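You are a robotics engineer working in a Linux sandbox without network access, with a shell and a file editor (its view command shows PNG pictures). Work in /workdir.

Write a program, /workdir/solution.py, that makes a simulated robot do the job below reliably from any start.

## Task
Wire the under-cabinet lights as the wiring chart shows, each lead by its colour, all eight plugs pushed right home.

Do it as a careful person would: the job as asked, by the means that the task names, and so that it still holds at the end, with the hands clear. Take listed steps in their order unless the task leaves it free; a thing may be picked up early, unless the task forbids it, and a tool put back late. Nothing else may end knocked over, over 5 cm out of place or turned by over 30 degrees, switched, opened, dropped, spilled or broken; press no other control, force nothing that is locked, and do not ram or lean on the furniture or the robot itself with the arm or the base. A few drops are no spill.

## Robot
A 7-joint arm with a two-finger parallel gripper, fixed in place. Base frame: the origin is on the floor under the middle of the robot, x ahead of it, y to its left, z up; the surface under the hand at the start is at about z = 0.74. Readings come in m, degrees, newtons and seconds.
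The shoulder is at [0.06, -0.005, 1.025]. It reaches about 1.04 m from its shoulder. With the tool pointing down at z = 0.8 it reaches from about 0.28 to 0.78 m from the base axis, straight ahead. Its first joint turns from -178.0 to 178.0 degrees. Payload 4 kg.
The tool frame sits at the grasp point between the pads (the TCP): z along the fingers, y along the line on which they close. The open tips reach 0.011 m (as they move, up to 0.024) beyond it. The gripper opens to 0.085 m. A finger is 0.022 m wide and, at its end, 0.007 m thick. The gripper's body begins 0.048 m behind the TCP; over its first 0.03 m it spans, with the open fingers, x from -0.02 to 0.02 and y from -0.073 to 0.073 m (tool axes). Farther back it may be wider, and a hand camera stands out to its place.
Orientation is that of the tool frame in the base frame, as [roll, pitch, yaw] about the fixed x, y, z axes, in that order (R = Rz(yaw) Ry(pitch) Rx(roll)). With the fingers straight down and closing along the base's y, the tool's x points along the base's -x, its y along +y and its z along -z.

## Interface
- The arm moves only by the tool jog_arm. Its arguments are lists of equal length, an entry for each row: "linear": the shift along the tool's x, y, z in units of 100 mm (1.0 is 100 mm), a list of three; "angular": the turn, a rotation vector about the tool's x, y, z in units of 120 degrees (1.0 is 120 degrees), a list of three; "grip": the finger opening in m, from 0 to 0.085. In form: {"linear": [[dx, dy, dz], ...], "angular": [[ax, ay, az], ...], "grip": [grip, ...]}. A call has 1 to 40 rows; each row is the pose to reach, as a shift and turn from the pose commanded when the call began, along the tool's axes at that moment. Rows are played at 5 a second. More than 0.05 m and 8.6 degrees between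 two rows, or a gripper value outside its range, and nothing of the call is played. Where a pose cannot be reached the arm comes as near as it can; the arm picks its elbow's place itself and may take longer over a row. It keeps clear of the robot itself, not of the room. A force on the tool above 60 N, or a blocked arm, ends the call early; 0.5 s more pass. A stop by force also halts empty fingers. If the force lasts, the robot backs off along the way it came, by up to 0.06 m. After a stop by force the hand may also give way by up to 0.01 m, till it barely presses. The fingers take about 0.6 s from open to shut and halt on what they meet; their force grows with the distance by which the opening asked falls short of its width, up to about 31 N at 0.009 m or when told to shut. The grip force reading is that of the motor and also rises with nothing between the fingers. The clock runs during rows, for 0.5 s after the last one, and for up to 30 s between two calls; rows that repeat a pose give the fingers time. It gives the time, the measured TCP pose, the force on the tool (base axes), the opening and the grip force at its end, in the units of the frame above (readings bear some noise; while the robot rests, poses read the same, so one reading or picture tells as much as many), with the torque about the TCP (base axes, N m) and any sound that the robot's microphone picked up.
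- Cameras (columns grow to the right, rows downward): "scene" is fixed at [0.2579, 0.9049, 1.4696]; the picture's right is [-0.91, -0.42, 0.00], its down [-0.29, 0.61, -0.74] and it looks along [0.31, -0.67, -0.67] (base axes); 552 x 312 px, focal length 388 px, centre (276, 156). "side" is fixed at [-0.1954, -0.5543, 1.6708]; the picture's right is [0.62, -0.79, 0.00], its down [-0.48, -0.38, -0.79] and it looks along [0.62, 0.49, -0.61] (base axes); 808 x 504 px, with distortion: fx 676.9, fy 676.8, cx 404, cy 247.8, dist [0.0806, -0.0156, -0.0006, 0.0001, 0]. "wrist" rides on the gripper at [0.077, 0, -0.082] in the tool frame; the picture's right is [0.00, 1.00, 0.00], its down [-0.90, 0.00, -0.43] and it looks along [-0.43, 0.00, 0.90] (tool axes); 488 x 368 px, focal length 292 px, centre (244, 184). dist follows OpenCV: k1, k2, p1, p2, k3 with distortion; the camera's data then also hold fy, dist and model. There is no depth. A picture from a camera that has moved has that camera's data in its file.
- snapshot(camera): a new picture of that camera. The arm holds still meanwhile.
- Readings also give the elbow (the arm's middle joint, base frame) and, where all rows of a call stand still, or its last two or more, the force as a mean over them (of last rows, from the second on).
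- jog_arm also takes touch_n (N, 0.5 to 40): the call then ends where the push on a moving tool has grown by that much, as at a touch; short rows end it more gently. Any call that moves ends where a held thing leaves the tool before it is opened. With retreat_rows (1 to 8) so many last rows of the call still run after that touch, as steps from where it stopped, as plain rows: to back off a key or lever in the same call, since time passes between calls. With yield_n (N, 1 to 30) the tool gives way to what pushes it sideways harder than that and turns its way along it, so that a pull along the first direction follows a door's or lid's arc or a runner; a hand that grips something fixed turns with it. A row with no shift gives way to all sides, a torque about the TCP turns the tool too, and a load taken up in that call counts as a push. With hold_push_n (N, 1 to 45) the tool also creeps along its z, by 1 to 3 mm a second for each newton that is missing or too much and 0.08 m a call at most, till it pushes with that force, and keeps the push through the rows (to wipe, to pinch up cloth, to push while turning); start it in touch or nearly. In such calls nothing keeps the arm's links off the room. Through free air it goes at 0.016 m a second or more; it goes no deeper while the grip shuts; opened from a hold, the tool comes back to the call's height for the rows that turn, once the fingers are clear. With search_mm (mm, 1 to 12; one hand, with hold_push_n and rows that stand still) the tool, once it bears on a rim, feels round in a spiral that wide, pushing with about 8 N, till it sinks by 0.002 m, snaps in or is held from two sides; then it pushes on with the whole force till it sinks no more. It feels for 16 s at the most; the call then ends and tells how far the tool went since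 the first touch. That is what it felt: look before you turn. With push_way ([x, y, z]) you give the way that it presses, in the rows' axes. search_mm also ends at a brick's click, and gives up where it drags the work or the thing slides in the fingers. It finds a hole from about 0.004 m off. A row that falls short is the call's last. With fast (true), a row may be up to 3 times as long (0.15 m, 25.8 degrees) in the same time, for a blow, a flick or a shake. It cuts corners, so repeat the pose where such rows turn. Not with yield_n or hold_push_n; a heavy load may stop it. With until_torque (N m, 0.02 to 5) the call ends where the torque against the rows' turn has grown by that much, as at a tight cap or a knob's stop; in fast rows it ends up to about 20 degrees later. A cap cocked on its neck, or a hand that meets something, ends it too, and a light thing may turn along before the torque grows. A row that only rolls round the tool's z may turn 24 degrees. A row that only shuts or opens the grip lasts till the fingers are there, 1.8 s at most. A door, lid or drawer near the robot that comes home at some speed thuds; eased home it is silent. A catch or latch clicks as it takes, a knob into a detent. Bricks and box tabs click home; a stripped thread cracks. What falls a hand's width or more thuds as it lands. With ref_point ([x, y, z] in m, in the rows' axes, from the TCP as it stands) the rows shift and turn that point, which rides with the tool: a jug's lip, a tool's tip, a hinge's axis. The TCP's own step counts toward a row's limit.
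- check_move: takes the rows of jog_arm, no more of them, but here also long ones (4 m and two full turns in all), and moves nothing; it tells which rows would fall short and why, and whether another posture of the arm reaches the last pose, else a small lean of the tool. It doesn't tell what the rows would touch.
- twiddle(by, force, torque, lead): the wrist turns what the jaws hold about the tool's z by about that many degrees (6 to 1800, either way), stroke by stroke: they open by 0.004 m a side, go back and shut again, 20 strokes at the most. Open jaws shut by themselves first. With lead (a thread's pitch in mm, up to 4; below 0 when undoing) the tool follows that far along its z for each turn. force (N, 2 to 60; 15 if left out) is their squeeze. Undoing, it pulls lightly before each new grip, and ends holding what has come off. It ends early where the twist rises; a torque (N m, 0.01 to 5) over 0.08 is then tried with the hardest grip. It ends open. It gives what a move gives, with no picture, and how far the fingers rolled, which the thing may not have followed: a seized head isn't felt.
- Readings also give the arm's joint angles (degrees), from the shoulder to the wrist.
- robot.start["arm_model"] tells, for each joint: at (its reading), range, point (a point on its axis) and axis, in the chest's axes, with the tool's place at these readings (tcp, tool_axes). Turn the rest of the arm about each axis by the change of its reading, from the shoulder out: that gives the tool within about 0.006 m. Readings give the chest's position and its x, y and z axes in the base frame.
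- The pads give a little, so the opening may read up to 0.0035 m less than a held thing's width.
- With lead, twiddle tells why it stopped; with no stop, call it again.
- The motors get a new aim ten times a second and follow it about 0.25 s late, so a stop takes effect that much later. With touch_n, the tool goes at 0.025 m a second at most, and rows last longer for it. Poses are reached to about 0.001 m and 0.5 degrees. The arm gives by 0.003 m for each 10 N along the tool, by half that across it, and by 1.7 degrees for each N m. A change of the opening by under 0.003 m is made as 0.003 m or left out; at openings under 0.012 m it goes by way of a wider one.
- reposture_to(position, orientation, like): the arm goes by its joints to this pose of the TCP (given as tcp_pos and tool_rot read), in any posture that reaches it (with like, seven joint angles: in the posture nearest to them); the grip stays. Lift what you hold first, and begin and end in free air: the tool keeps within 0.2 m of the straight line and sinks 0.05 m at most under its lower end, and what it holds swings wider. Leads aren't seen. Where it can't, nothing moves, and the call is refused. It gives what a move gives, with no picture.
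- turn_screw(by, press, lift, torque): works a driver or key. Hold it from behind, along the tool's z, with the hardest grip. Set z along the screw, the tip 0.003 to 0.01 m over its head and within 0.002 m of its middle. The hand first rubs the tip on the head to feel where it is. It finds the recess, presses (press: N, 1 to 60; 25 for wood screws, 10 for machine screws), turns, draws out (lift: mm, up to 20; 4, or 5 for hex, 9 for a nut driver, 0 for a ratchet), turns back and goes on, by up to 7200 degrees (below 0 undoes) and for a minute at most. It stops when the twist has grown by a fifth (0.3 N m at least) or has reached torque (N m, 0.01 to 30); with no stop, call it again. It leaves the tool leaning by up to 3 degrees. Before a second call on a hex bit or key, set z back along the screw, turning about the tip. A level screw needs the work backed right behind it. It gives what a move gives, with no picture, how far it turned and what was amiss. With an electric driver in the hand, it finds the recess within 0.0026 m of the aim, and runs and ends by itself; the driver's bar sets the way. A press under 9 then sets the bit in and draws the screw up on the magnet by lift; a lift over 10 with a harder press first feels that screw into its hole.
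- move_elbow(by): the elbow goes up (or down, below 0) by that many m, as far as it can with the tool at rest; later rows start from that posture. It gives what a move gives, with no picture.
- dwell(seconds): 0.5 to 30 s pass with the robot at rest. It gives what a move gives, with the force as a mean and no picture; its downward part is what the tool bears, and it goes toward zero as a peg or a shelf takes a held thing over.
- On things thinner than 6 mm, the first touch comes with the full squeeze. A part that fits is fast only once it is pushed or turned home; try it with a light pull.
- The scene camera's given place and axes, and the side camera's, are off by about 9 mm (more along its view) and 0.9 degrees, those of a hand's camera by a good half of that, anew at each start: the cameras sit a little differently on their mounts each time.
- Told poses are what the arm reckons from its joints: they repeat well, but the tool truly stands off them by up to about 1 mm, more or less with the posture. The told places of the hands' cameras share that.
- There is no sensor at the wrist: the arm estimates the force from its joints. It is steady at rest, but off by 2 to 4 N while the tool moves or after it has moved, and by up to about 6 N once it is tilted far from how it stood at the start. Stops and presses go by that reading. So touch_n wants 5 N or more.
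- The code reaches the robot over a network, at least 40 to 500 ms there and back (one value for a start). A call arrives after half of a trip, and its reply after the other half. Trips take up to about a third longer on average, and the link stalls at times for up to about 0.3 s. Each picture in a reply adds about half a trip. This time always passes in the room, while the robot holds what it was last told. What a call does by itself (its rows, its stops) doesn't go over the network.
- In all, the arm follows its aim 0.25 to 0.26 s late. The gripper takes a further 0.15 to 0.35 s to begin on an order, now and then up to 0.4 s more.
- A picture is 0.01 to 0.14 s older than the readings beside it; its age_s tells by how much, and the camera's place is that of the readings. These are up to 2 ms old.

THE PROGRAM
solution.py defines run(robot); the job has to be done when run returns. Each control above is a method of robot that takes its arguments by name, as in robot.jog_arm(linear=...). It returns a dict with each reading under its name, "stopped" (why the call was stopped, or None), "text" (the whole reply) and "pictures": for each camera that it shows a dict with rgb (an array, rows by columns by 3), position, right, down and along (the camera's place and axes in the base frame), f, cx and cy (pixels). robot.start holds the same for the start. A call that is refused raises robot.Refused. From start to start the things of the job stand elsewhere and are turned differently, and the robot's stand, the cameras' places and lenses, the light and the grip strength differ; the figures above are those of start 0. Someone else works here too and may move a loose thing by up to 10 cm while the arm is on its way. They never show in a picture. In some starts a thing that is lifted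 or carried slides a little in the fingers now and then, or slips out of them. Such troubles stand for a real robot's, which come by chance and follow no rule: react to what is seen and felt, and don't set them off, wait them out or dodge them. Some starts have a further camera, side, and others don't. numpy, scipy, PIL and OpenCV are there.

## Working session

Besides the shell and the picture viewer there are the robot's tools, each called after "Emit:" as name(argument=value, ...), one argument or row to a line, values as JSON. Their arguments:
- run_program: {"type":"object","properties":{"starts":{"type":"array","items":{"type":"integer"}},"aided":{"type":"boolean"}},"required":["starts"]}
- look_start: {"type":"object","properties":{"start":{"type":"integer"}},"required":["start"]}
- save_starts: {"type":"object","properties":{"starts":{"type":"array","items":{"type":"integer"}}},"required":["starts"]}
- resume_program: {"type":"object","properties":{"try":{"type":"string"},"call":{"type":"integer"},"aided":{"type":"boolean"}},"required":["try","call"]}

Start 0 reads:
clock: 0.0
tcp_pos: [0.4397, -0.1346, 1.1067]
tool_rot: [180.0, 0.0, 180.0]
force: [0.0, 0.0, 0.0]
moment: [0.0, 0.0, 0.0]
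opening: 0.0853
grip_force: 0.1
joint angles: [4.5, 12.8, 31.6, 82.3, -6.7, 86.8, -153.2]
elbow: [0.157, 0.0011, 1.4338]
chest position: [0.0001, 0.0, 1.0248]
chest axes: [[1.0, 0.0, 0.0], [0.0, 1.0, 0.0], [0.0, 0.0, 1.0]]
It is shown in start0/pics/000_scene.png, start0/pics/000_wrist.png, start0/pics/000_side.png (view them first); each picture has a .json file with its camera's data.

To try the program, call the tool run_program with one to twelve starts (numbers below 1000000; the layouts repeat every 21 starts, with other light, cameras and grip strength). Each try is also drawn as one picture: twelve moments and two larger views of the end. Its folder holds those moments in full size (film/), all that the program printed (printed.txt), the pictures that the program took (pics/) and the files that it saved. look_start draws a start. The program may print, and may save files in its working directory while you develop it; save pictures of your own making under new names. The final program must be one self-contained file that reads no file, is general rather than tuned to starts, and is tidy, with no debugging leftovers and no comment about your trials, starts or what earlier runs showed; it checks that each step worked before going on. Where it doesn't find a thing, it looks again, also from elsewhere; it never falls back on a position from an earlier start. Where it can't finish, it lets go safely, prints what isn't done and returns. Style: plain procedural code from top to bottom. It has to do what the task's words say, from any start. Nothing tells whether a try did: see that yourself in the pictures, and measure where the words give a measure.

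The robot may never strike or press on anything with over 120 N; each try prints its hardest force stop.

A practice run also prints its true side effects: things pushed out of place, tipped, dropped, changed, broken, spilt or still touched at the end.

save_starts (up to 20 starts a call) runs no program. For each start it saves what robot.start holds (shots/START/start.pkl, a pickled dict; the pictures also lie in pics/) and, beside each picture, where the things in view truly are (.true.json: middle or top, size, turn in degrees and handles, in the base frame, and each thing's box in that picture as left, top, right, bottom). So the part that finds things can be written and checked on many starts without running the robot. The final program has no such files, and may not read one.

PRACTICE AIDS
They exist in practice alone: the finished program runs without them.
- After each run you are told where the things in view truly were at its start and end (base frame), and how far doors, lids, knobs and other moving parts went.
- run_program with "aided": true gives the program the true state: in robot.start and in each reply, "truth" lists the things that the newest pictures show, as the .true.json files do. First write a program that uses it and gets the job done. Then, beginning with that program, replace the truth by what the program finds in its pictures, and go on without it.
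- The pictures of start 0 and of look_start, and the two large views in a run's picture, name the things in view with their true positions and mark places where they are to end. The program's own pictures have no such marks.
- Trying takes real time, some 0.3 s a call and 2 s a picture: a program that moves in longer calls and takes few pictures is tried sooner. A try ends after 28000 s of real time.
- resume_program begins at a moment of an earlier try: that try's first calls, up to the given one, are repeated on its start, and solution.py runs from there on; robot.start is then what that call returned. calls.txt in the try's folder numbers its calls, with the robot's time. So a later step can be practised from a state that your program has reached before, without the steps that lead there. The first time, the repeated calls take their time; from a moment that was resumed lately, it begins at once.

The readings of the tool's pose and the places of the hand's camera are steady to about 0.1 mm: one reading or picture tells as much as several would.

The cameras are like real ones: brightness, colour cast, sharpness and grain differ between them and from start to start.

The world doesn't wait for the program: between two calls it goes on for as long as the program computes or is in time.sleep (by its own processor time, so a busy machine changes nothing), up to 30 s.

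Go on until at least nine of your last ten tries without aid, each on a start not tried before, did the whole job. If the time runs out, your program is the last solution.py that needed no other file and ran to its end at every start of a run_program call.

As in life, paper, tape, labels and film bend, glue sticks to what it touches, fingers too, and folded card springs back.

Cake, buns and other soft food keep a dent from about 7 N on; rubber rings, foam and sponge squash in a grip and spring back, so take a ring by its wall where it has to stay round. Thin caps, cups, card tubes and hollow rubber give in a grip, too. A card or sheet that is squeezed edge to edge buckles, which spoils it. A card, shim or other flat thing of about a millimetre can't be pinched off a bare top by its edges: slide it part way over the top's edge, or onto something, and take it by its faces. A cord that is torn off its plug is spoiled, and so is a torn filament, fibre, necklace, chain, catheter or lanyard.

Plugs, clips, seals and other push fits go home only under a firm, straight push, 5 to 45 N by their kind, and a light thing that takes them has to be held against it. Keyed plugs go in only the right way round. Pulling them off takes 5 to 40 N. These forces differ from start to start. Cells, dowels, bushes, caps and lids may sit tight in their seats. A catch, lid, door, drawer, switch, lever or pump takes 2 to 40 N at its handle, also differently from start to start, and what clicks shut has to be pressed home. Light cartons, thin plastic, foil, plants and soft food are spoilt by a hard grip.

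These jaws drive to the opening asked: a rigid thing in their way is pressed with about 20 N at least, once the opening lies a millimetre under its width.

```bash
cd /workdir; ls -laR . | head -50; for f in start0/pics/*.json; do echo $f; cat $f; echo; done; nproc; free -g; python3 -V; pip list 2>/dev/null
```

```text
.:
total 16
drwxr-xr-x  4 agent agent 4096 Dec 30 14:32 .
drwxr-xr-x 22 root  root  4096 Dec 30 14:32 ..
drwxr-xr-x  2 agent agent 4096 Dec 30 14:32 pics
drwxr-xr-x  3 agent agent 4096 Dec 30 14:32 start0

./pics:
total 8
drwxr-xr-x 2 agent agent 4096 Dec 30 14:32 .
drwxr-xr-x 4 agent agent 4096 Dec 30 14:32 ..

./start0:
total 12
drwxr-xr-x 3 agent agent 4096 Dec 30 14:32 .
drwxr-xr-x 4 agent agent 4096 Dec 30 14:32 ..
drwxr-xr-x 2 agent agent 4096 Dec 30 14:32 pics

./start0/pics:
total 1116
drwxr-xr-x 2 agent agent   4096 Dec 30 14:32 .
drwxr-xr-x 3 agent agent   4096 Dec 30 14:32 ..
-rw-r--r-- 1 agent agent    197 Jan  1  1970 000_scene.json
-rw-r--r-- 1 agent agent 269802 Jan  1  1970 000_scene.png
-rw-r--r-- 1 agent agent    275 Jan  1  1970 000_side.json
-rw-r--r-- 1 agent agent 616385 Jan  1  1970 000_side.png
-rw-r--r-- 1 agent agent    196 Jan  1  1970 000_wrist.json
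-rw-r--r-- 1 agent agent 232358 Jan  1  1970 000_wrist.png
start0/pics/000_scene.json
{"position": [0.2579, 0.9049, 1.4696], "right": [-0.9058, -0.4236, 0.0], "down": [-0.2856, 0.6108, -0.7385], "along": [0.3128, -0.669, -0.6743], "f": 388.0, "cx": 276.0, "cy": 156.0, "age_s": 0.11}
start0/pics/000_side.json
{"position": [-0.1954, -0.5543, 1.6708], "right": [0.6195, -0.785, 0.0], "down": [-0.4778, -0.377, -0.7935], "along": [0.6229, 0.4915, -0.6086], "f": 676.9, "cx": 404.0, "cy": 247.8, "fy": 676.8, "dist": [0.0806, -0.0156, -0.0006, 0.0001, 0], "model": "radial", "age_s": 0.1}
start0/pics/000_wrist.json
{"position": [0.3626, -0.1344, 1.1883], "right": [0.0018, 1.0, 0.0011], "down": [0.9028, -0.0021, 0.4302], "along": [0.4302, 0.0002, -0.9028], "f": 291.7, "cx": 244.0, "cy": 184.0, "age_s": 0.086}
2
               total        used        free      shared  buff/cache   available
Mem:               3           0           3           0           0           3
Swap:              0           0           0
Python 3.13.15
```

View /workdir/start0/pics/000_scene.png

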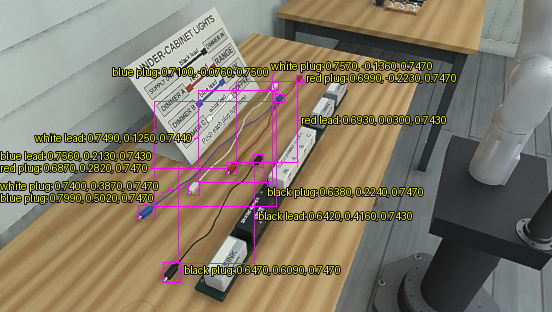

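View /workdir/start0/pics/000_wrist.png

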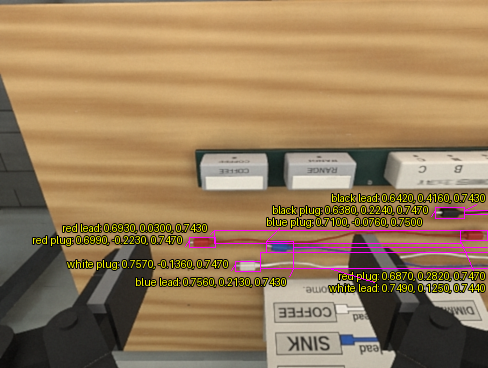

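View /workdir/start0/pics/000_side.png

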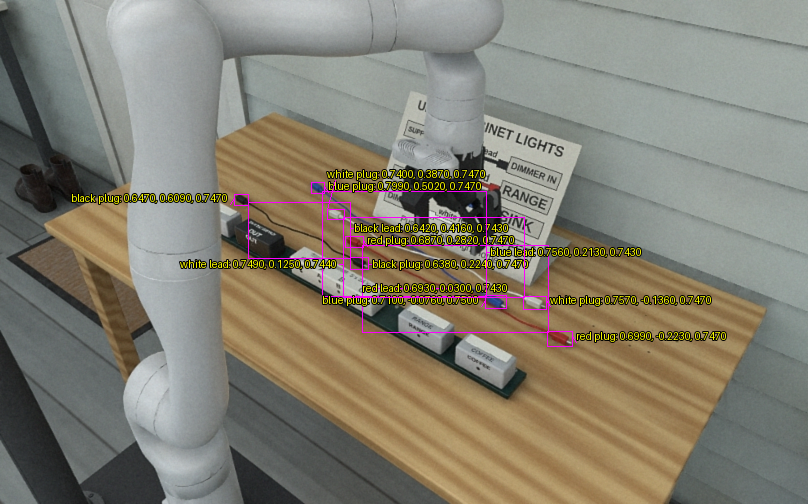

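Emit:
save_starts(
  starts=[0,1,2,3,4,5,6,7,8,9,10,11,12,13,14,15,16,17,18,19],
)

```text
shots/0: start.pkl, pics/000_scene.true.json, pics/000_wrist.true.json, pics/000_side.true.json
shots/1: start.pkl, pics/000_scene.true.json, pics/000_wrist.true.json, pics/000_side.true.json
shots/2: start.pkl, pics/000_scene.true.json, pics/000_wrist.true.json, pics/000_side.true.json
shots/3: start.pkl, pics/000_scene.true.json, pics/000_wrist.true.json, pics/000_side.true.json
shots/4: start.pkl, pics/000_scene.true.json, pics/000_wrist.true.json, pics/000_side.true.json
shots/5: start.pkl, pics/000_scene.true.json, pics/000_wrist.true.json, pics/000_side.true.json
shots/6: start.pkl, pics/000_scene.true.json, pics/000_wrist.true.json, pics/000_side.true.json
shots/7: start.pkl, pics/000_scene.true.json, pics/000_wrist.true.json, pics/000_side.true.json
shots/8: start.pkl, pics/000_scene.true.json, pics/000_wrist.true.json, pics/000_side.true.json
shots/9: start.pkl, pics/000_scene.true.json, pics/000_wrist.true.json, pics/000_side.true.json
shots/10: start.pkl, pics/000_scene.true.json, pics/000_wrist.true.json, pics/000_side.true.json
shots/11: start.pkl, pics/000_scene.true.json, pics/000_wrist.true.json, pics/000_side.true.json
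shots/12: start.pkl, pics/000_scene.true.json, pics/000_wrist.true.json, pics/000_side.true.json
shots/13: start.pkl, pics/000_scene.true.json, pics/000_wrist.true.json, pics/000_side.true.json
shots/14: start.pkl, pics/000_scene.true.json, pics/000_wrist.true.json, pics/000_side.true.json
shots/15: start.pkl, pics/000_scene.true.json, pics/000_wrist.true.json, pics/000_side.true.json
shots/16: start.pkl, pics/000_scene.true.json, pics/000_wrist.true.json, pics/000_side.true.json
shots/17: start.pkl, pics/000_scene.true.json, pics/000_wrist.true.json, pics/000_side.true.json
shots/18: start.pkl, pics/000_scene.true.json, pics/000_wrist.true.json, pics/000_side.true.json
shots/19: start.pkl, pics/000_scene.true.json, pics/000_wrist.true.json, pics/000_side.true.json
```

```bash
cd /workdir; python3 -c "
import numpy, scipy, cv2, PIL; print(numpy.__version__, scipy.__version__, cv2.__version__, PIL.__version__)"; python3 -c "import torch" ; python3 -c "import matplotlib"; python3 -c "import sklearn";  which gcc g++ cc; fc-list | head; find / -name "*.ttf" -o -name "*.otf" 2>/dev/null | head -20
```

```text
2.3.5 1.16.1 4.12.0 12.3.0
  File "<string>", line 1, in <module>
    import torch
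ModuleNotFoundError: No module named 'torch'
Traceback (most recent call last):
  File "<string>", line 1, in <module>
    import matplotlib
ModuleNotFoundError: No module named 'matplotlib'
Traceback (most recent call last):
  File "<string>", line 1, in <module>
    import sklearn
ModuleNotFoundError: No module named 'sklearn'
which: no gcc in (/usr/local/sbin:/usr/local/bin:/usr/sbin:/usr/bin:/sbin:/bin)
which: no g++ in (/usr/local/sbin:/usr/local/bin:/usr/sbin:/usr/bin:/sbin:/bin)
which: no cc in (/usr/local/sbin:/usr/local/bin:/usr/sbin:/usr/bin:/sbin:/bin)
bash: fc-list: command not found
```

Emit:
save_starts(
  starts=[20,21,22,23,24,25,26,27,28,29,30,31,32,33,34,35,36,37,38,39],
)

```text
shots/20: start.pkl, pics/000_scene.true.json, pics/000_wrist.true.json, pics/000_side.true.json
shots/21: start.pkl, pics/000_scene.true.json, pics/000_wrist.true.json, pics/000_side.true.json
shots/22: start.pkl, pics/000_scene.true.json, pics/000_wrist.true.json, pics/000_side.true.json
shots/23: start.pkl, pics/000_scene.true.json, pics/000_wrist.true.json, pics/000_side.true.json
shots/24: start.pkl, pics/000_scene.true.json, pics/000_wrist.true.json, pics/000_side.true.json
shots/25: start.pkl, pics/000_scene.true.json, pics/000_wrist.true.json, pics/000_side.true.json
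shots/26: start.pkl, pics/000_scene.true.json, pics/000_wrist.true.json, pics/000_side.true.json
shots/27: start.pkl, pics/000_scene.true.json, pics/000_wrist.true.json, pics/000_side.true.json
shots/28: start.pkl, pics/000_scene.true.json, pics/000_wrist.true.json, pics/000_side.true.json
shots/29: start.pkl, pics/000_scene.true.json, pics/000_wrist.true.json, pics/000_side.true.json
shots/30: start.pkl, pics/000_scene.true.json, pics/000_wrist.true.json, pics/000_side.true.json
shots/31: start.pkl, pics/000_scene.true.json, pics/000_wrist.true.json, pics/000_side.true.json
shots/32: start.pkl, pics/000_scene.true.json, pics/000_wrist.true.json, pics/000_side.true.json
shots/33: start.pkl, pics/000_scene.true.json, pics/000_wrist.true.json, pics/000_side.true.json
shots/34: start.pkl, pics/000_scene.true.json, pics/000_wrist.true.json, pics/000_side.true.json
shots/35: start.pkl, pics/000_scene.true.json, pics/000_wrist.true.json, pics/000_side.true.json
shots/36: start.pkl, pics/000_scene.true.json, pics/000_wrist.true.json, pics/000_side.true.json
shots/37: start.pkl, pics/000_scene.true.json, pics/000_wrist.true.json, pics/000_side.true.json
shots/38: start.pkl, pics/000_scene.true.json, pics/000_wrist.true.json, pics/000_side.true.json
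shots/39: start.pkl, pics/000_scene.true.json, pics/000_wrist.true.json, pics/000_side.true.json
```

```bash
cd /workdir; ls -R shots/0; cat shots/0/pics/000_side.true.json; echo; python3 -c "
import pickle
d=pickle.load(open('shots/0/start.pkl','rb'))
for k,v in d.items():
    if k=='pictures':
        for c,p in v.items(): print(c,{a:(b if a!='rgb' else b.shape) for a,b in p.items()})
    else: print(k,v)
"
```

```text
shots/0:
pics
start.pkl

shots/0/pics:
000_scene.json
000_scene.png
000_scene.true.json
000_side.json
000_side.png
000_side.true.json
000_wrist.json
000_wrist.png
000_wrist.true.json
{"time_s": 0.0, "things": [{"name": "black lead", "centre": [0.642, 0.416, 0.743], "corners": [[0.638, 0.246, 0.747], [0.646, 0.586, 0.747], [0.646, 0.586, 0.747], [0.638, 0.246, 0.747]], "top_z": 0.748, "box": [248, 202, 350, 258]}, {"name": "black plug", "centre": [0.647, 0.609, 0.747], "size": [0.015, 0.015, 0.05], "yaw": -96.0, "tilt": 90, "foot_top_z": [0.74, 0.755], "box": [234, 194, 248, 205]}, {"name": "black plug", "centre": [0.638, 0.224, 0.747], "size": [0.015, 0.015, 0.05], "yaw": -121.0, "tilt": 90, "foot_top_z": [0.74, 0.755], "box": [350, 257, 368, 269]}, {"name": "red lead", "centre": [0.693, 0.03, 0.743], "corners": [[0.699, -0.2, 0.747], [0.688, 0.26, 0.747], [0.688, 0.26, 0.747], [0.699, -0.2, 0.747]], "top_z": 0.748, "box": [362, 245, 548, 332]}, {"name": "red plug", "centre": [0.687, 0.282, 0.747], "size": [0.015, 0.015, 0.05], "yaw": 124.0, "tilt": 90, "foot_top_z": [0.74, 0.755], "box": [345, 236, 363, 247]}, {"name": "red plug", "centre": [0.699, -0.223, 0.747], "size": [0.015, 0.015, 0.05], "yaw": -132.0, "tilt": 90, "foot_top_z": [0.74, 0.755], "box": [547, 331, 572, 346]}, {"name": "blue lead", "centre": [0.756, 0.213, 0.743], "corners": [[0.794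, 0.48, 0.747], [0.794, 0.48, 0.747], [0.712, -0.053, 0.749], [0.712, -0.053, 0.749]], "top_z": 0.749, "box": [322, 191, 486, 296]}, {"name": "blue plug", "centre": [0.799, 0.502, 0.747], "size": [0.015, 0.015, 0.05], "yaw": -137.0, "tilt": 90, "foot_top_z": [0.74, 0.755], "box": [311, 182, 324, 193]}, {"name": "blue plug", "centre": [0.71, -0.076, 0.75], "size": [0.015, 0.015, 0.05], "yaw": -4.0, "tilt": 91, "foot_top_z": [0.74, 0.76], "box": [485, 295, 506, 308]}, {"name": "white lead", "centre": [0.749, 0.125, 0.744], "corners": [[0.757, -0.114, 0.747], [0.741, 0.364, 0.747], [0.741, 0.364, 0.747], [0.757, -0.114, 0.747]], "top_z": 0.748, "box": [343, 217, 524, 297]}, {"name": "white plug", "centre": [0.74, 0.387, 0.747], "size": [0.015, 0.015, 0.05], "yaw": -98.0, "tilt": 90, "foot_top_z": [0.74, 0.755], "box": [327, 209, 344, 219]}, {"name": "white plug", "centre": [0.757, -0.136, 0.747], "size": [0.015, 0.015, 0.05], "yaw": -37.0, "tilt": 90, "foot_top_z": [0.74, 0.755], "box": [523, 296, 546, 309]}]}
stopped None
text clock: 0.0
tcp_pos: [0.4397, -0.1346, 1.1067]
tool_rot: [180.0, 0.0, 180.0]
force: [0.0, 0.0, 0.0]
moment: [0.0, 0.0, 0.0]
opening: 0.0853
grip_force: 0.1
joint angles: [4.5, 12.8, 31.6, 82.3, -6.7, 86.8, -153.2]
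elbow: [0.157, 0.0011, 1.4338]
chest position: [0.0001, 0.0, 1.0248]
chest axes: [[1.0, 0.0, 0.0], [0.0, 1.0, 0.0], [0.0, 0.0, 1.0]]
clock 0.0
tcp_pos [0.4397, -0.1346, 1.1067]
tool_rot [180.0, 0.0, 180.0]
force [0.0, 0.0, 0.0]
moment [0.0, 0.0, 0.0]
opening 0.0853
grip_force 0.1
joint angles [4.5, 12.8, 31.6, 82.3, -6.7, 86.8, -153.2]
elbow [0.157, 0.0011, 1.4338]
chest position [0.0001, 0.0, 1.0248]
chest axes [[1.0, 0.0, 0.0], [0.0, 1.0, 0.0], [0.0, 0.0, 1.0]]
scene {'position': array([0.2579, 0.9049, 1.4696]), 'right': array([-0.9058, -0.4236,  0.    ]), 'down': array([-0.2856,  0.6108, -0.7385]), 'along': array([ 0.3128, -0.669 , -0.6743]), 'f': 388.0, 'cx': 276.0, 'cy': 156.0, 'age_s': 0.11, 'rgb': (312, 552, 3)}
wrist {'position': array([ 0.3626, -0.1344,  1.1883]), 'right': array([0.0018, 1.    , 0.0011]), 'down': array([ 0.9028, -0.0021,  0.4302]), 'along': array([ 4.302e-01,  2.000e-04, -9.028e-01]), 'f': 291.7, 'cx': 244.0, 'cy': 184.0, 'age_s': 0.086, 'rgb': (368, 488, 3)}
side {'position': array([-0.1954, -0.5543,  1.6708]), 'right': array([ 0.6195, -0.785 ,  0.    ]), 'down': array([-0.4778, -0.377 , -0.7935]), 'along': array([ 0.6229,  0.4915, -0.6086]), 'f': 676.9, 'cx': 404.0, 'cy': 247.8, 'fy': 676.8, 'dist': array([ 0.0806, -0.0156, -0.0006,  0.0001,  0.    ]), 'model': 'radial', 'age_s': 0.1, 'rgb': (504, 808, 3)}
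arm_model {'at': [4.54, 12.79, 31.64, 82.28, -6.68, 86.81, -153.2], 'range': [[-175.0, 175.0], [-126.0, 126.0], [-175.0, 175.0], [2.0, 145.0], [-175.0, 175.0], [-117.0, 117.0], [-175.0, 175.0]], 'point': [[0.06, 0.0, -0.1284], [0.0604, -0.0054, 0.0], [0.1074, -0.008, 0.2052], [0.1566, 0.0013, 0.4096], [0.3451, -0.0869, 0.3972], [0.4396, -0.1345, 0.3913], [0.4396, -0.1344, 0.2238]], 'axis': [[0.0, 0.0, 1.0], [-0.0792, 0.9969, 0.0], [-0.2207, -0.0175, -0.9752], [0.4425, 0.8892, -0.1161], [-0.8909, 0.4507, 0.0558], [0.4514, 0.8923, -0.0001], [0.0001, 0.0, 1.0]], 'slides': [False, False, False, False, False, False, False], 'tcp': [0.4396, -0.1344, 0.0818], 'tool_axes': [[-1.0, 0.0005, 0.0001], [0.0005, 1.0, 0.0], [-0.0001, 0.0, -1.0]]}
```

```bash
cd /workdir; mkdir -p v tools; cat > tools/sheet.py <<'E'
import pickle,cv2,numpy as np,sys
def load(s): return pickle.load(open(f'shots/{s}/start.pkl','rb'))
for s in range(40):
    d=load(s)
    print(s,d['tcp_pos'],d['tool_rot'],d['chest position'],d['arm_model']['point'][1],{c:(p['rgb'].shape[:2],p['f'],np.round(p['position'],2).tolist(),'dist' in p) for c,p in d['pictures'].items()})
for cam in ['scene','wrist','side']:
  for k in range(3):
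    ims=[]
    for s in range(k*9,k*9+9):
        d=load(s)
        if cam in d['pictures']:
            im=d['pictures'][cam]['rgb'][:,:,::-1].copy()
        else: im=np.zeros((10,10,3),np.uint8)
        sc=min(640/im.shape[1],440/im.shape[0]); im=cv2.resize(im,None,fx=sc,fy=sc,interpolation=cv2.INTER_CUBIC)
        o=np.zeros((440,640,3),np.uint8); o[:im.shape[0],:im.shape[1]]=im
        cv2.putText(o,str(s),(5,25),0,0.9,(0,255,255),2); ims.append(o)
    cv2.imwrite(f'v/{cam}{k}.png',np.vstack([np.hstack(ims[i:i+3]) for i in (0,3,6)]))
E
python3 tools/sheet.py
```

```text
0 [0.4397, -0.1346, 1.1067] [180.0, 0.0, 180.0] [0.0001, 0.0, 1.0248] [0.0604, -0.0054, 0.0] {'scene': ((312, 552), 388.0, [0.26, 0.9, 1.47], False), 'wrist': ((368, 488), 291.7, [0.36, -0.13, 1.19], False), 'side': ((504, 808), 676.9, [-0.2, -0.55, 1.67], True)}
1 [0.2743, 0.3235, 1.0828] [-180.0, 0.0, 179.9] [0.0001, -0.0, 1.0247] [0.0644, -0.003, 0.0] {'scene': ((312, 552), 428.6, [0.09, -0.54, 1.88], False), 'wrist': ((368, 488), 291.7, [0.2, 0.32, 1.16], False), 'side': ((504, 808), 676.9, [-0.01, 0.84, 1.41], True)}
2 [0.5379, -0.0779, 1.0357] [180.0, 0.0, -180.0] [-0.0, -0.0001, 1.0248] [0.0615, -0.0052, 0.0] {'scene': ((312, 552), 378.3, [0.25, -0.52, 1.45], False), 'wrist': ((368, 488), 291.7, [0.46, -0.08, 1.12], False), 'side': ((504, 808), 577.6, [0.15, 0.87, 1.57], True)}
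3 [0.4557, 0.0607, 1.0751] [180.0, 0.1, 180.0] [-0.0, 0.0001, 1.0249] [0.0569, -0.0044, 0.0] {'scene': ((312, 552), 419.3, [0.19, -0.46, 1.53], False), 'wrist': ((368, 488), 291.7, [0.38, 0.06, 1.16], False), 'side': ((504, 808), 676.9, [0.43, 0.82, 1.53], True)}
4 [0.4667, 0.1173, 1.0674] [-180.0, 0.0, 180.0] [-0.0001, 0.0, 1.0248] [0.0579, -0.0049, 0.0] {'scene': ((312, 552), 402.2, [0.33, 0.85, 1.48], False), 'wrist': ((368, 488), 291.7, [0.39, 0.12, 1.15], False), 'side': ((504, 808), 676.9, [-0.26, 1.2, 1.95], True)}
5 [0.4931, -0.2258, 1.0465] [180.0, 0.0, 180.0] [0.0001, -0.0002, 1.0248] [0.0596, -0.0054, 0.0] {'scene': ((312, 552), 428.6, [-0.07, 1.03, 1.8], False), 'wrist': ((368, 488), 291.7, [0.42, -0.23, 1.13], False), 'side': ((504, 808), 676.9, [0.04, -0.52, 1.44], True)}
6 [0.3964, 0.233, 1.1122] [-180.0, 0.0, -180.0] [-0.0001, -0.0002, 1.0246] [0.0623, -0.0049, 0.0] {'scene': ((312, 552), 428.6, [0.02, -0.35, 1.47], False), 'wrist': ((368, 488), 291.7, [0.32, 0.23, 1.19], False), 'side': ((504, 808), 611.2, [0.09, 0.96, 1.47], True)}
7 [0.5405, 0.0594, 1.013] [180.0, 0.1, 180.0] [0.0001, 0.0001, 1.0247] [0.0577, -0.0049, 0.0] {'scene': ((312, 552), 428.6, [0.06, 0.77, 1.58], False), 'wrist': ((368, 488), 291.7, [0.46, 0.06, 1.09], False), 'side': ((504, 808), 676.9, [-0.38, 1.24, 1.98], True)}
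8 [0.1894, 0.4195, 1.0852] [179.9, 0.0, 180.0] [0.0, -0.0001, 1.0249] [0.0651, -0.0016, 0.0] {'scene': ((312, 552), 380.4, [0.27, -0.29, 1.66], False), 'wrist': ((368, 488), 291.7, [0.11, 0.42, 1.17], False), 'side': ((504, 808), 676.9, [0.09, 1.1, 1.82], True)}
9 [0.3959, 0.1839, 1.039] [179.9, 0.0, 180.0] [-0.0001, 0.0001, 1.0249] [0.06, -0.0054, 0.0] {'scene': ((312, 552), 428.6, [-0.08, 1.01, 1.81], False), 'wrist': ((368, 488), 291.7, [0.32, 0.18, 1.12], False), 'side': ((504, 808), 676.9, [0.14, -0.35, 1.58], True)}
10 [0.4278, 0.2176, 1.093] [-180.0, 0.0, 179.9] [0.0001, -0.0, 1.0248] [0.0613, -0.0052, 0.0] {'scene': ((312, 552), 352.8, [0.29, -0.37, 1.69], False), 'wrist': ((368, 488), 291.7, [0.35, 0.22, 1.17], False), 'side': ((504, 808), 676.9, [0.08, 0.62, 1.69], True)}
11 [0.2101, 0.3943, 1.0782] [-180.0, -0.1, -180.0] [-0.0, -0.0, 1.0248] [0.065, -0.002, 0.0] {'scene': ((312, 552), 421.7, [0.21, 0.79, 1.56], False), 'wrist': ((368, 488), 291.7, [0.13, 0.39, 1.16], False), 'side': ((504, 808), 591.1, [0.24, -0.45, 1.56], True)}
12 [0.5333, -0.1054, 1.0105] [-180.0, 0.1, -180.0] [0.0, 0.0001, 1.0248] [0.061, -0.0053, 0.0] {'scene': ((312, 552), 428.6, [0.11, 0.92, 1.44], False), 'wrist': ((368, 488), 291.7, [0.46, -0.11, 1.09], False), 'side': ((504, 808), 676.9, [0.03, -0.37, 1.48], True)}
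13 [0.5209, -0.1738, 1.0274] [-179.9, 0.1, -179.9] [-0.0003, 0.0001, 1.0248] [0.0604, -0.0054, 0.0] {'scene': ((312, 552), 428.6, [0.1, 0.7, 1.68], False), 'wrist': ((368, 488), 291.7, [0.44, -0.17, 1.11], False), 'side': ((504, 808), 676.9, [-0.21, 1.03, 2.27], True)}
14 [0.2826, 0.3124, 1.1097] [180.0, 0.0, 180.0] [-0.0, -0.0, 1.0247] [0.0642, -0.0033, 0.0] {'scene': ((312, 552), 428.6, [-0.17, 1.03, 1.63], False), 'wrist': ((368, 488), 291.7, [0.21, 0.31, 1.19], False), 'side': ((504, 808), 648.5, [0.16, -0.44, 1.44], True)}
15 [0.3433, 0.3065, 1.1102] [179.9, 0.0, 180.0] [-0.0001, 0.0001, 1.0247] [0.0642, -0.0033, 0.0] {'scene': ((312, 552), 362.9, [0.26, -0.56, 1.51], False), 'wrist': ((368, 488), 291.7, [0.27, 0.31, 1.19], False), 'side': ((504, 808), 620.9, [0.28, 0.81, 1.51], True)}
16 [0.4263, 0.1472, 1.0794] [180.0, 0.0, -180.0] [-0.0001, 0.0, 1.0247] [0.0584, -0.0051, 0.0] {'scene': ((312, 552), 428.6, [0.18, 0.61, 1.66], False), 'wrist': ((368, 488), 291.7, [0.35, 0.15, 1.16], False), 'side': ((504, 808), 676.9, [-0.15, 1.01, 2.21], True)}
17 [0.4646, 0.2817, 1.0123] [179.9, 0.0, 179.8] [0.0, 0.0, 1.0246] [0.0623, -0.0048, 0.0] {'scene': ((312, 552), 390.1, [0.28, -0.4, 1.65], False), 'wrist': ((368, 488), 291.7, [0.39, 0.28, 1.09], False), 'side': ((504, 808), 676.9, [-0.29, -0.65, 1.55], True)}
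18 [0.2807, 0.3741, 1.0818] [-180.0, 0.0, 180.0] [-0.0, -0.0001, 1.0249] [0.0647, -0.0026, 0.0] {'scene': ((312, 552), 428.6, [0.03, -0.38, 1.47], False), 'wrist': ((368, 488), 291.7, [0.2, 0.37, 1.16], False), 'side': ((504, 808), 676.9, [0.06, 1.16, 1.71], True)}
19 [0.2534, 0.2783, 1.1138] [-180.0, 0.0, -180.0] [-0.0001, 0.0, 1.0249] [0.0644, -0.0031, 0.0] {'scene': ((312, 552), 428.6, [0.01, -0.45, 1.9], False), 'wrist': ((368, 488), 291.7, [0.18, 0.28, 1.2], False), 'side': ((504, 808), 676.9, [0.07, 0.96, 1.9], True)}
20 [0.4633, -0.1613, 1.0457] [-180.0, 0.0, 180.0] [0.0001, 0.0001, 1.0249] [0.0611, -0.0053, 0.0] {'scene': ((312, 552), 428.6, [0.18, 0.76, 1.46], False), 'wrist': ((368, 488), 291.7, [0.39, -0.16, 1.13], False), 'side': ((504, 808), 676.9, [-0.11, 1.29, 1.91], True)}
21 [0.4596, 0.0222, 1.019] [-180.0, 0.0, 180.0] [0.0001, 0.0001, 1.0247] [0.0561, -0.0037, 0.0] {'scene': ((312, 552), 394.6, [0.22, 0.92, 1.43], False), 'wrist': ((368, 488), 291.7, [0.38, 0.02, 1.1], False), 'side': ((504, 808), 676.9, [-0.04, 1.5, 1.82], True)}
22 [0.2739, 0.3351, 1.0644] [180.0, 0.0, 180.0] [0.0, 0.0001, 1.0249] [0.0645, -0.0029, 0.0] {'scene': ((312, 552), 417.6, [0.2, -0.27, 1.67], False), 'wrist': ((368, 488), 291.7, [0.2, 0.34, 1.15], False), 'side': ((504, 808), 676.9, [-0.04, -0.66, 2.26], True)}
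23 [0.5194, -0.1228, 1.0425] [-180.0, 0.1, -180.0] [-0.0, 0.0001, 1.0248] [0.0611, -0.0053, 0.0] {'scene': ((312, 552), 340.6, [0.21, 0.8, 1.66], False), 'wrist': ((368, 488), 291.7, [0.44, -0.12, 1.12], False), 'side': ((504, 808), 676.9, [-0.01, 1.23, 2.23], True)}
24 [0.4459, 0.3012, 1.0405] [-180.0, 0.0, -180.0] [0.0001, -0.0, 1.0248] [0.0629, -0.0046, 0.0] {'scene': ((312, 552), 398.7, [0.29, -0.47, 1.58], False), 'wrist': ((368, 488), 291.7, [0.37, 0.3, 1.12], False), 'side': ((504, 808), 676.9, [-0.31, -0.68, 2.1], True)}
25 [0.4678, 0.2767, 1.017] [-180.0, 0.0, 180.0] [-0.0, -0.0002, 1.0249] [0.0622, -0.0049, 0.0] {'scene': ((312, 552), 428.6, [0.07, -0.29, 1.5], False), 'wrist': ((368, 488), 291.7, [0.39, 0.28, 1.1], False), 'side': ((504, 808), 676.9, [0.21, 0.79, 1.5], True)}
26 [0.4488, -0.0379, 1.0738] [179.9, 0.1, 179.8] [-0.0, 0.0, 1.0248] [0.0647, 0.0026, 0.0] {'scene': ((312, 552), 428.6, [-0.13, 0.99, 1.79], False), 'wrist': ((368, 488), 291.7, [0.37, -0.04, 1.16], False), 'side': ((504, 808), 514.3, [0.59, 0.92, 1.58], True)}
27 [0.3314, 0.3185, 1.0876] [-180.0, 0.0, 180.0] [-0.0002, -0.0001, 1.0248] [0.0641, -0.0035, 0.0] {'scene': ((312, 552), 428.6, [0.06, -0.51, 1.88], False), 'wrist': ((368, 488), 291.7, [0.25, 0.32, 1.17], False), 'side': ((504, 808), 542.4, [0.32, 0.92, 1.62], True)}
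28 [0.2684, 0.3738, 1.0266] [-180.0, 0.0, 180.0] [0.0001, 0.0001, 1.0248] [0.0646, -0.0028, 0.0] {'scene': ((312, 552), 428.6, [0.11, 1.21, 1.71], False), 'wrist': ((368, 488), 291.7, [0.19, 0.37, 1.11], False), 'side': ((504, 808), 610.5, [0.26, -0.39, 1.53], True)}
29 [0.3403, 0.3509, 1.0324] [180.0, 0.0, 180.0] [-0.0001, 0.0001, 1.0249] [0.0642, -0.0034, 0.0] {'scene': ((312, 552), 388.3, [0.22, -0.42, 1.48], False), 'wrist': ((368, 488), 291.7, [0.26, 0.35, 1.11], False), 'side': ((504, 808), 670.9, [0.27, 0.81, 1.63], True)}
30 [0.427, 0.1694, 1.0195] [-179.9, 0.0, -179.8] [-0.0, -0.0001, 1.0249] [0.0596, -0.0054, 0.0] {'scene': ((312, 552), 428.6, [-0.03, 0.87, 1.43], False), 'wrist': ((368, 488), 291.7, [0.35, 0.17, 1.1], False), 'side': ((504, 808), 676.9, [0.13, -0.47, 1.43], True)}
31 [0.3113, 0.3115, 1.0869] [180.0, 0.0, 180.0] [-0.0001, -0.0001, 1.0248] [0.0642, -0.0034, 0.0] {'scene': ((312, 552), 428.6, [-0.0, -0.45, 1.44], False), 'wrist': ((368, 488), 291.7, [0.23, 0.31, 1.17], False), 'side': ((504, 808), 676.9, [0.11, 0.93, 1.41], True)}
32 [0.261, 0.3786, 1.0258] [180.0, 0.0, -180.0] [-0.0001, -0.0001, 1.0249] [0.0647, -0.0026, 0.0] {'scene': ((312, 552), 428.6, [-0.06, -0.75, 1.57], False), 'wrist': ((368, 488), 291.7, [0.18, 0.38, 1.11], False), 'side': ((504, 808), 614.2, [0.31, 0.94, 1.4], True)}
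33 [0.4573, 0.0497, 1.0278] [180.0, 0.0, -180.0] [-0.0001, -0.0001, 1.0248] [0.0566, -0.0041, 0.0] {'scene': ((312, 552), 428.6, [0.14, 0.82, 1.57], False), 'wrist': ((368, 488), 291.7, [0.38, 0.05, 1.11], False), 'side': ((504, 808), 676.9, [-0.15, 1.29, 2.08], True)}
34 [0.4544, -0.0707, 1.0731] [-180.0, 0.0, -180.0] [0.0001, -0.0, 1.0248] [0.0608, -0.0053, 0.0] {'scene': ((312, 552), 428.6, [0.16, -0.54, 1.07], False), 'wrist': ((368, 488), 291.7, [0.38, -0.07, 1.16], False), 'side': ((504, 808), 676.9, [-0.15, 1.23, 2.16], True)}
35 [0.3491, 0.3005, 1.0912] [179.9, 0.0, 180.0] [0.0001, 0.0, 1.0248] [0.0637, -0.0039, 0.0] {'scene': ((312, 552), 405.9, [0.16, -0.38, 1.5], False), 'wrist': ((368, 488), 291.7, [0.27, 0.3, 1.17], False), 'side': ((504, 808), 676.9, [-0.1, -0.84, 2.04], True)}
36 [0.4641, -0.2362, 1.0543] [-180.0, 0.0, 180.0] [-0.0, 0.0, 1.0248] [0.0594, -0.0053, 0.0] {'scene': ((312, 552), 428.6, [-0.03, 0.96, 1.73], False), 'wrist': ((368, 488), 291.7, [0.39, -0.24, 1.14], False), 'side': ((504, 808), 676.9, [-0.43, 1.54, 2.28], True)}
37 [0.475, 0.132, 1.0056] [179.9, -0.1, 180.0] [0.0001, -0.0001, 1.0248] [0.0585, -0.0052, 0.0] {'scene': ((312, 552), 428.6, [0.31, -0.63, 1.09], False), 'wrist': ((368, 488), 291.7, [0.4, 0.13, 1.09], False), 'side': ((504, 808), 665.1, [0.29, 0.75, 1.61], True)}
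38 [0.5149, -0.1735, 1.0225] [180.0, 0.0, -180.0] [-0.0, 0.0001, 1.0247] [0.0604, -0.0054, 0.0] {'scene': ((312, 552), 428.6, [0.0, -0.37, 1.52], False), 'wrist': ((368, 488), 291.7, [0.44, -0.17, 1.1], False), 'side': ((504, 808), 676.9, [0.04, 1.16, 2.21], True)}
39 [0.3595, 0.2723, 1.0268] [180.0, 0.0, 180.0] [-0.0, 0.0001, 1.0249] [0.0632, -0.0044, 0.0] {'scene': ((312, 552), 428.6, [0.17, -0.5, 1.95], False), 'wrist': ((368, 488), 291.7, [0.28, 0.27, 1.11], False), 'side': ((504, 808), 598.4, [0.33, 0.89, 1.58], True)}
```

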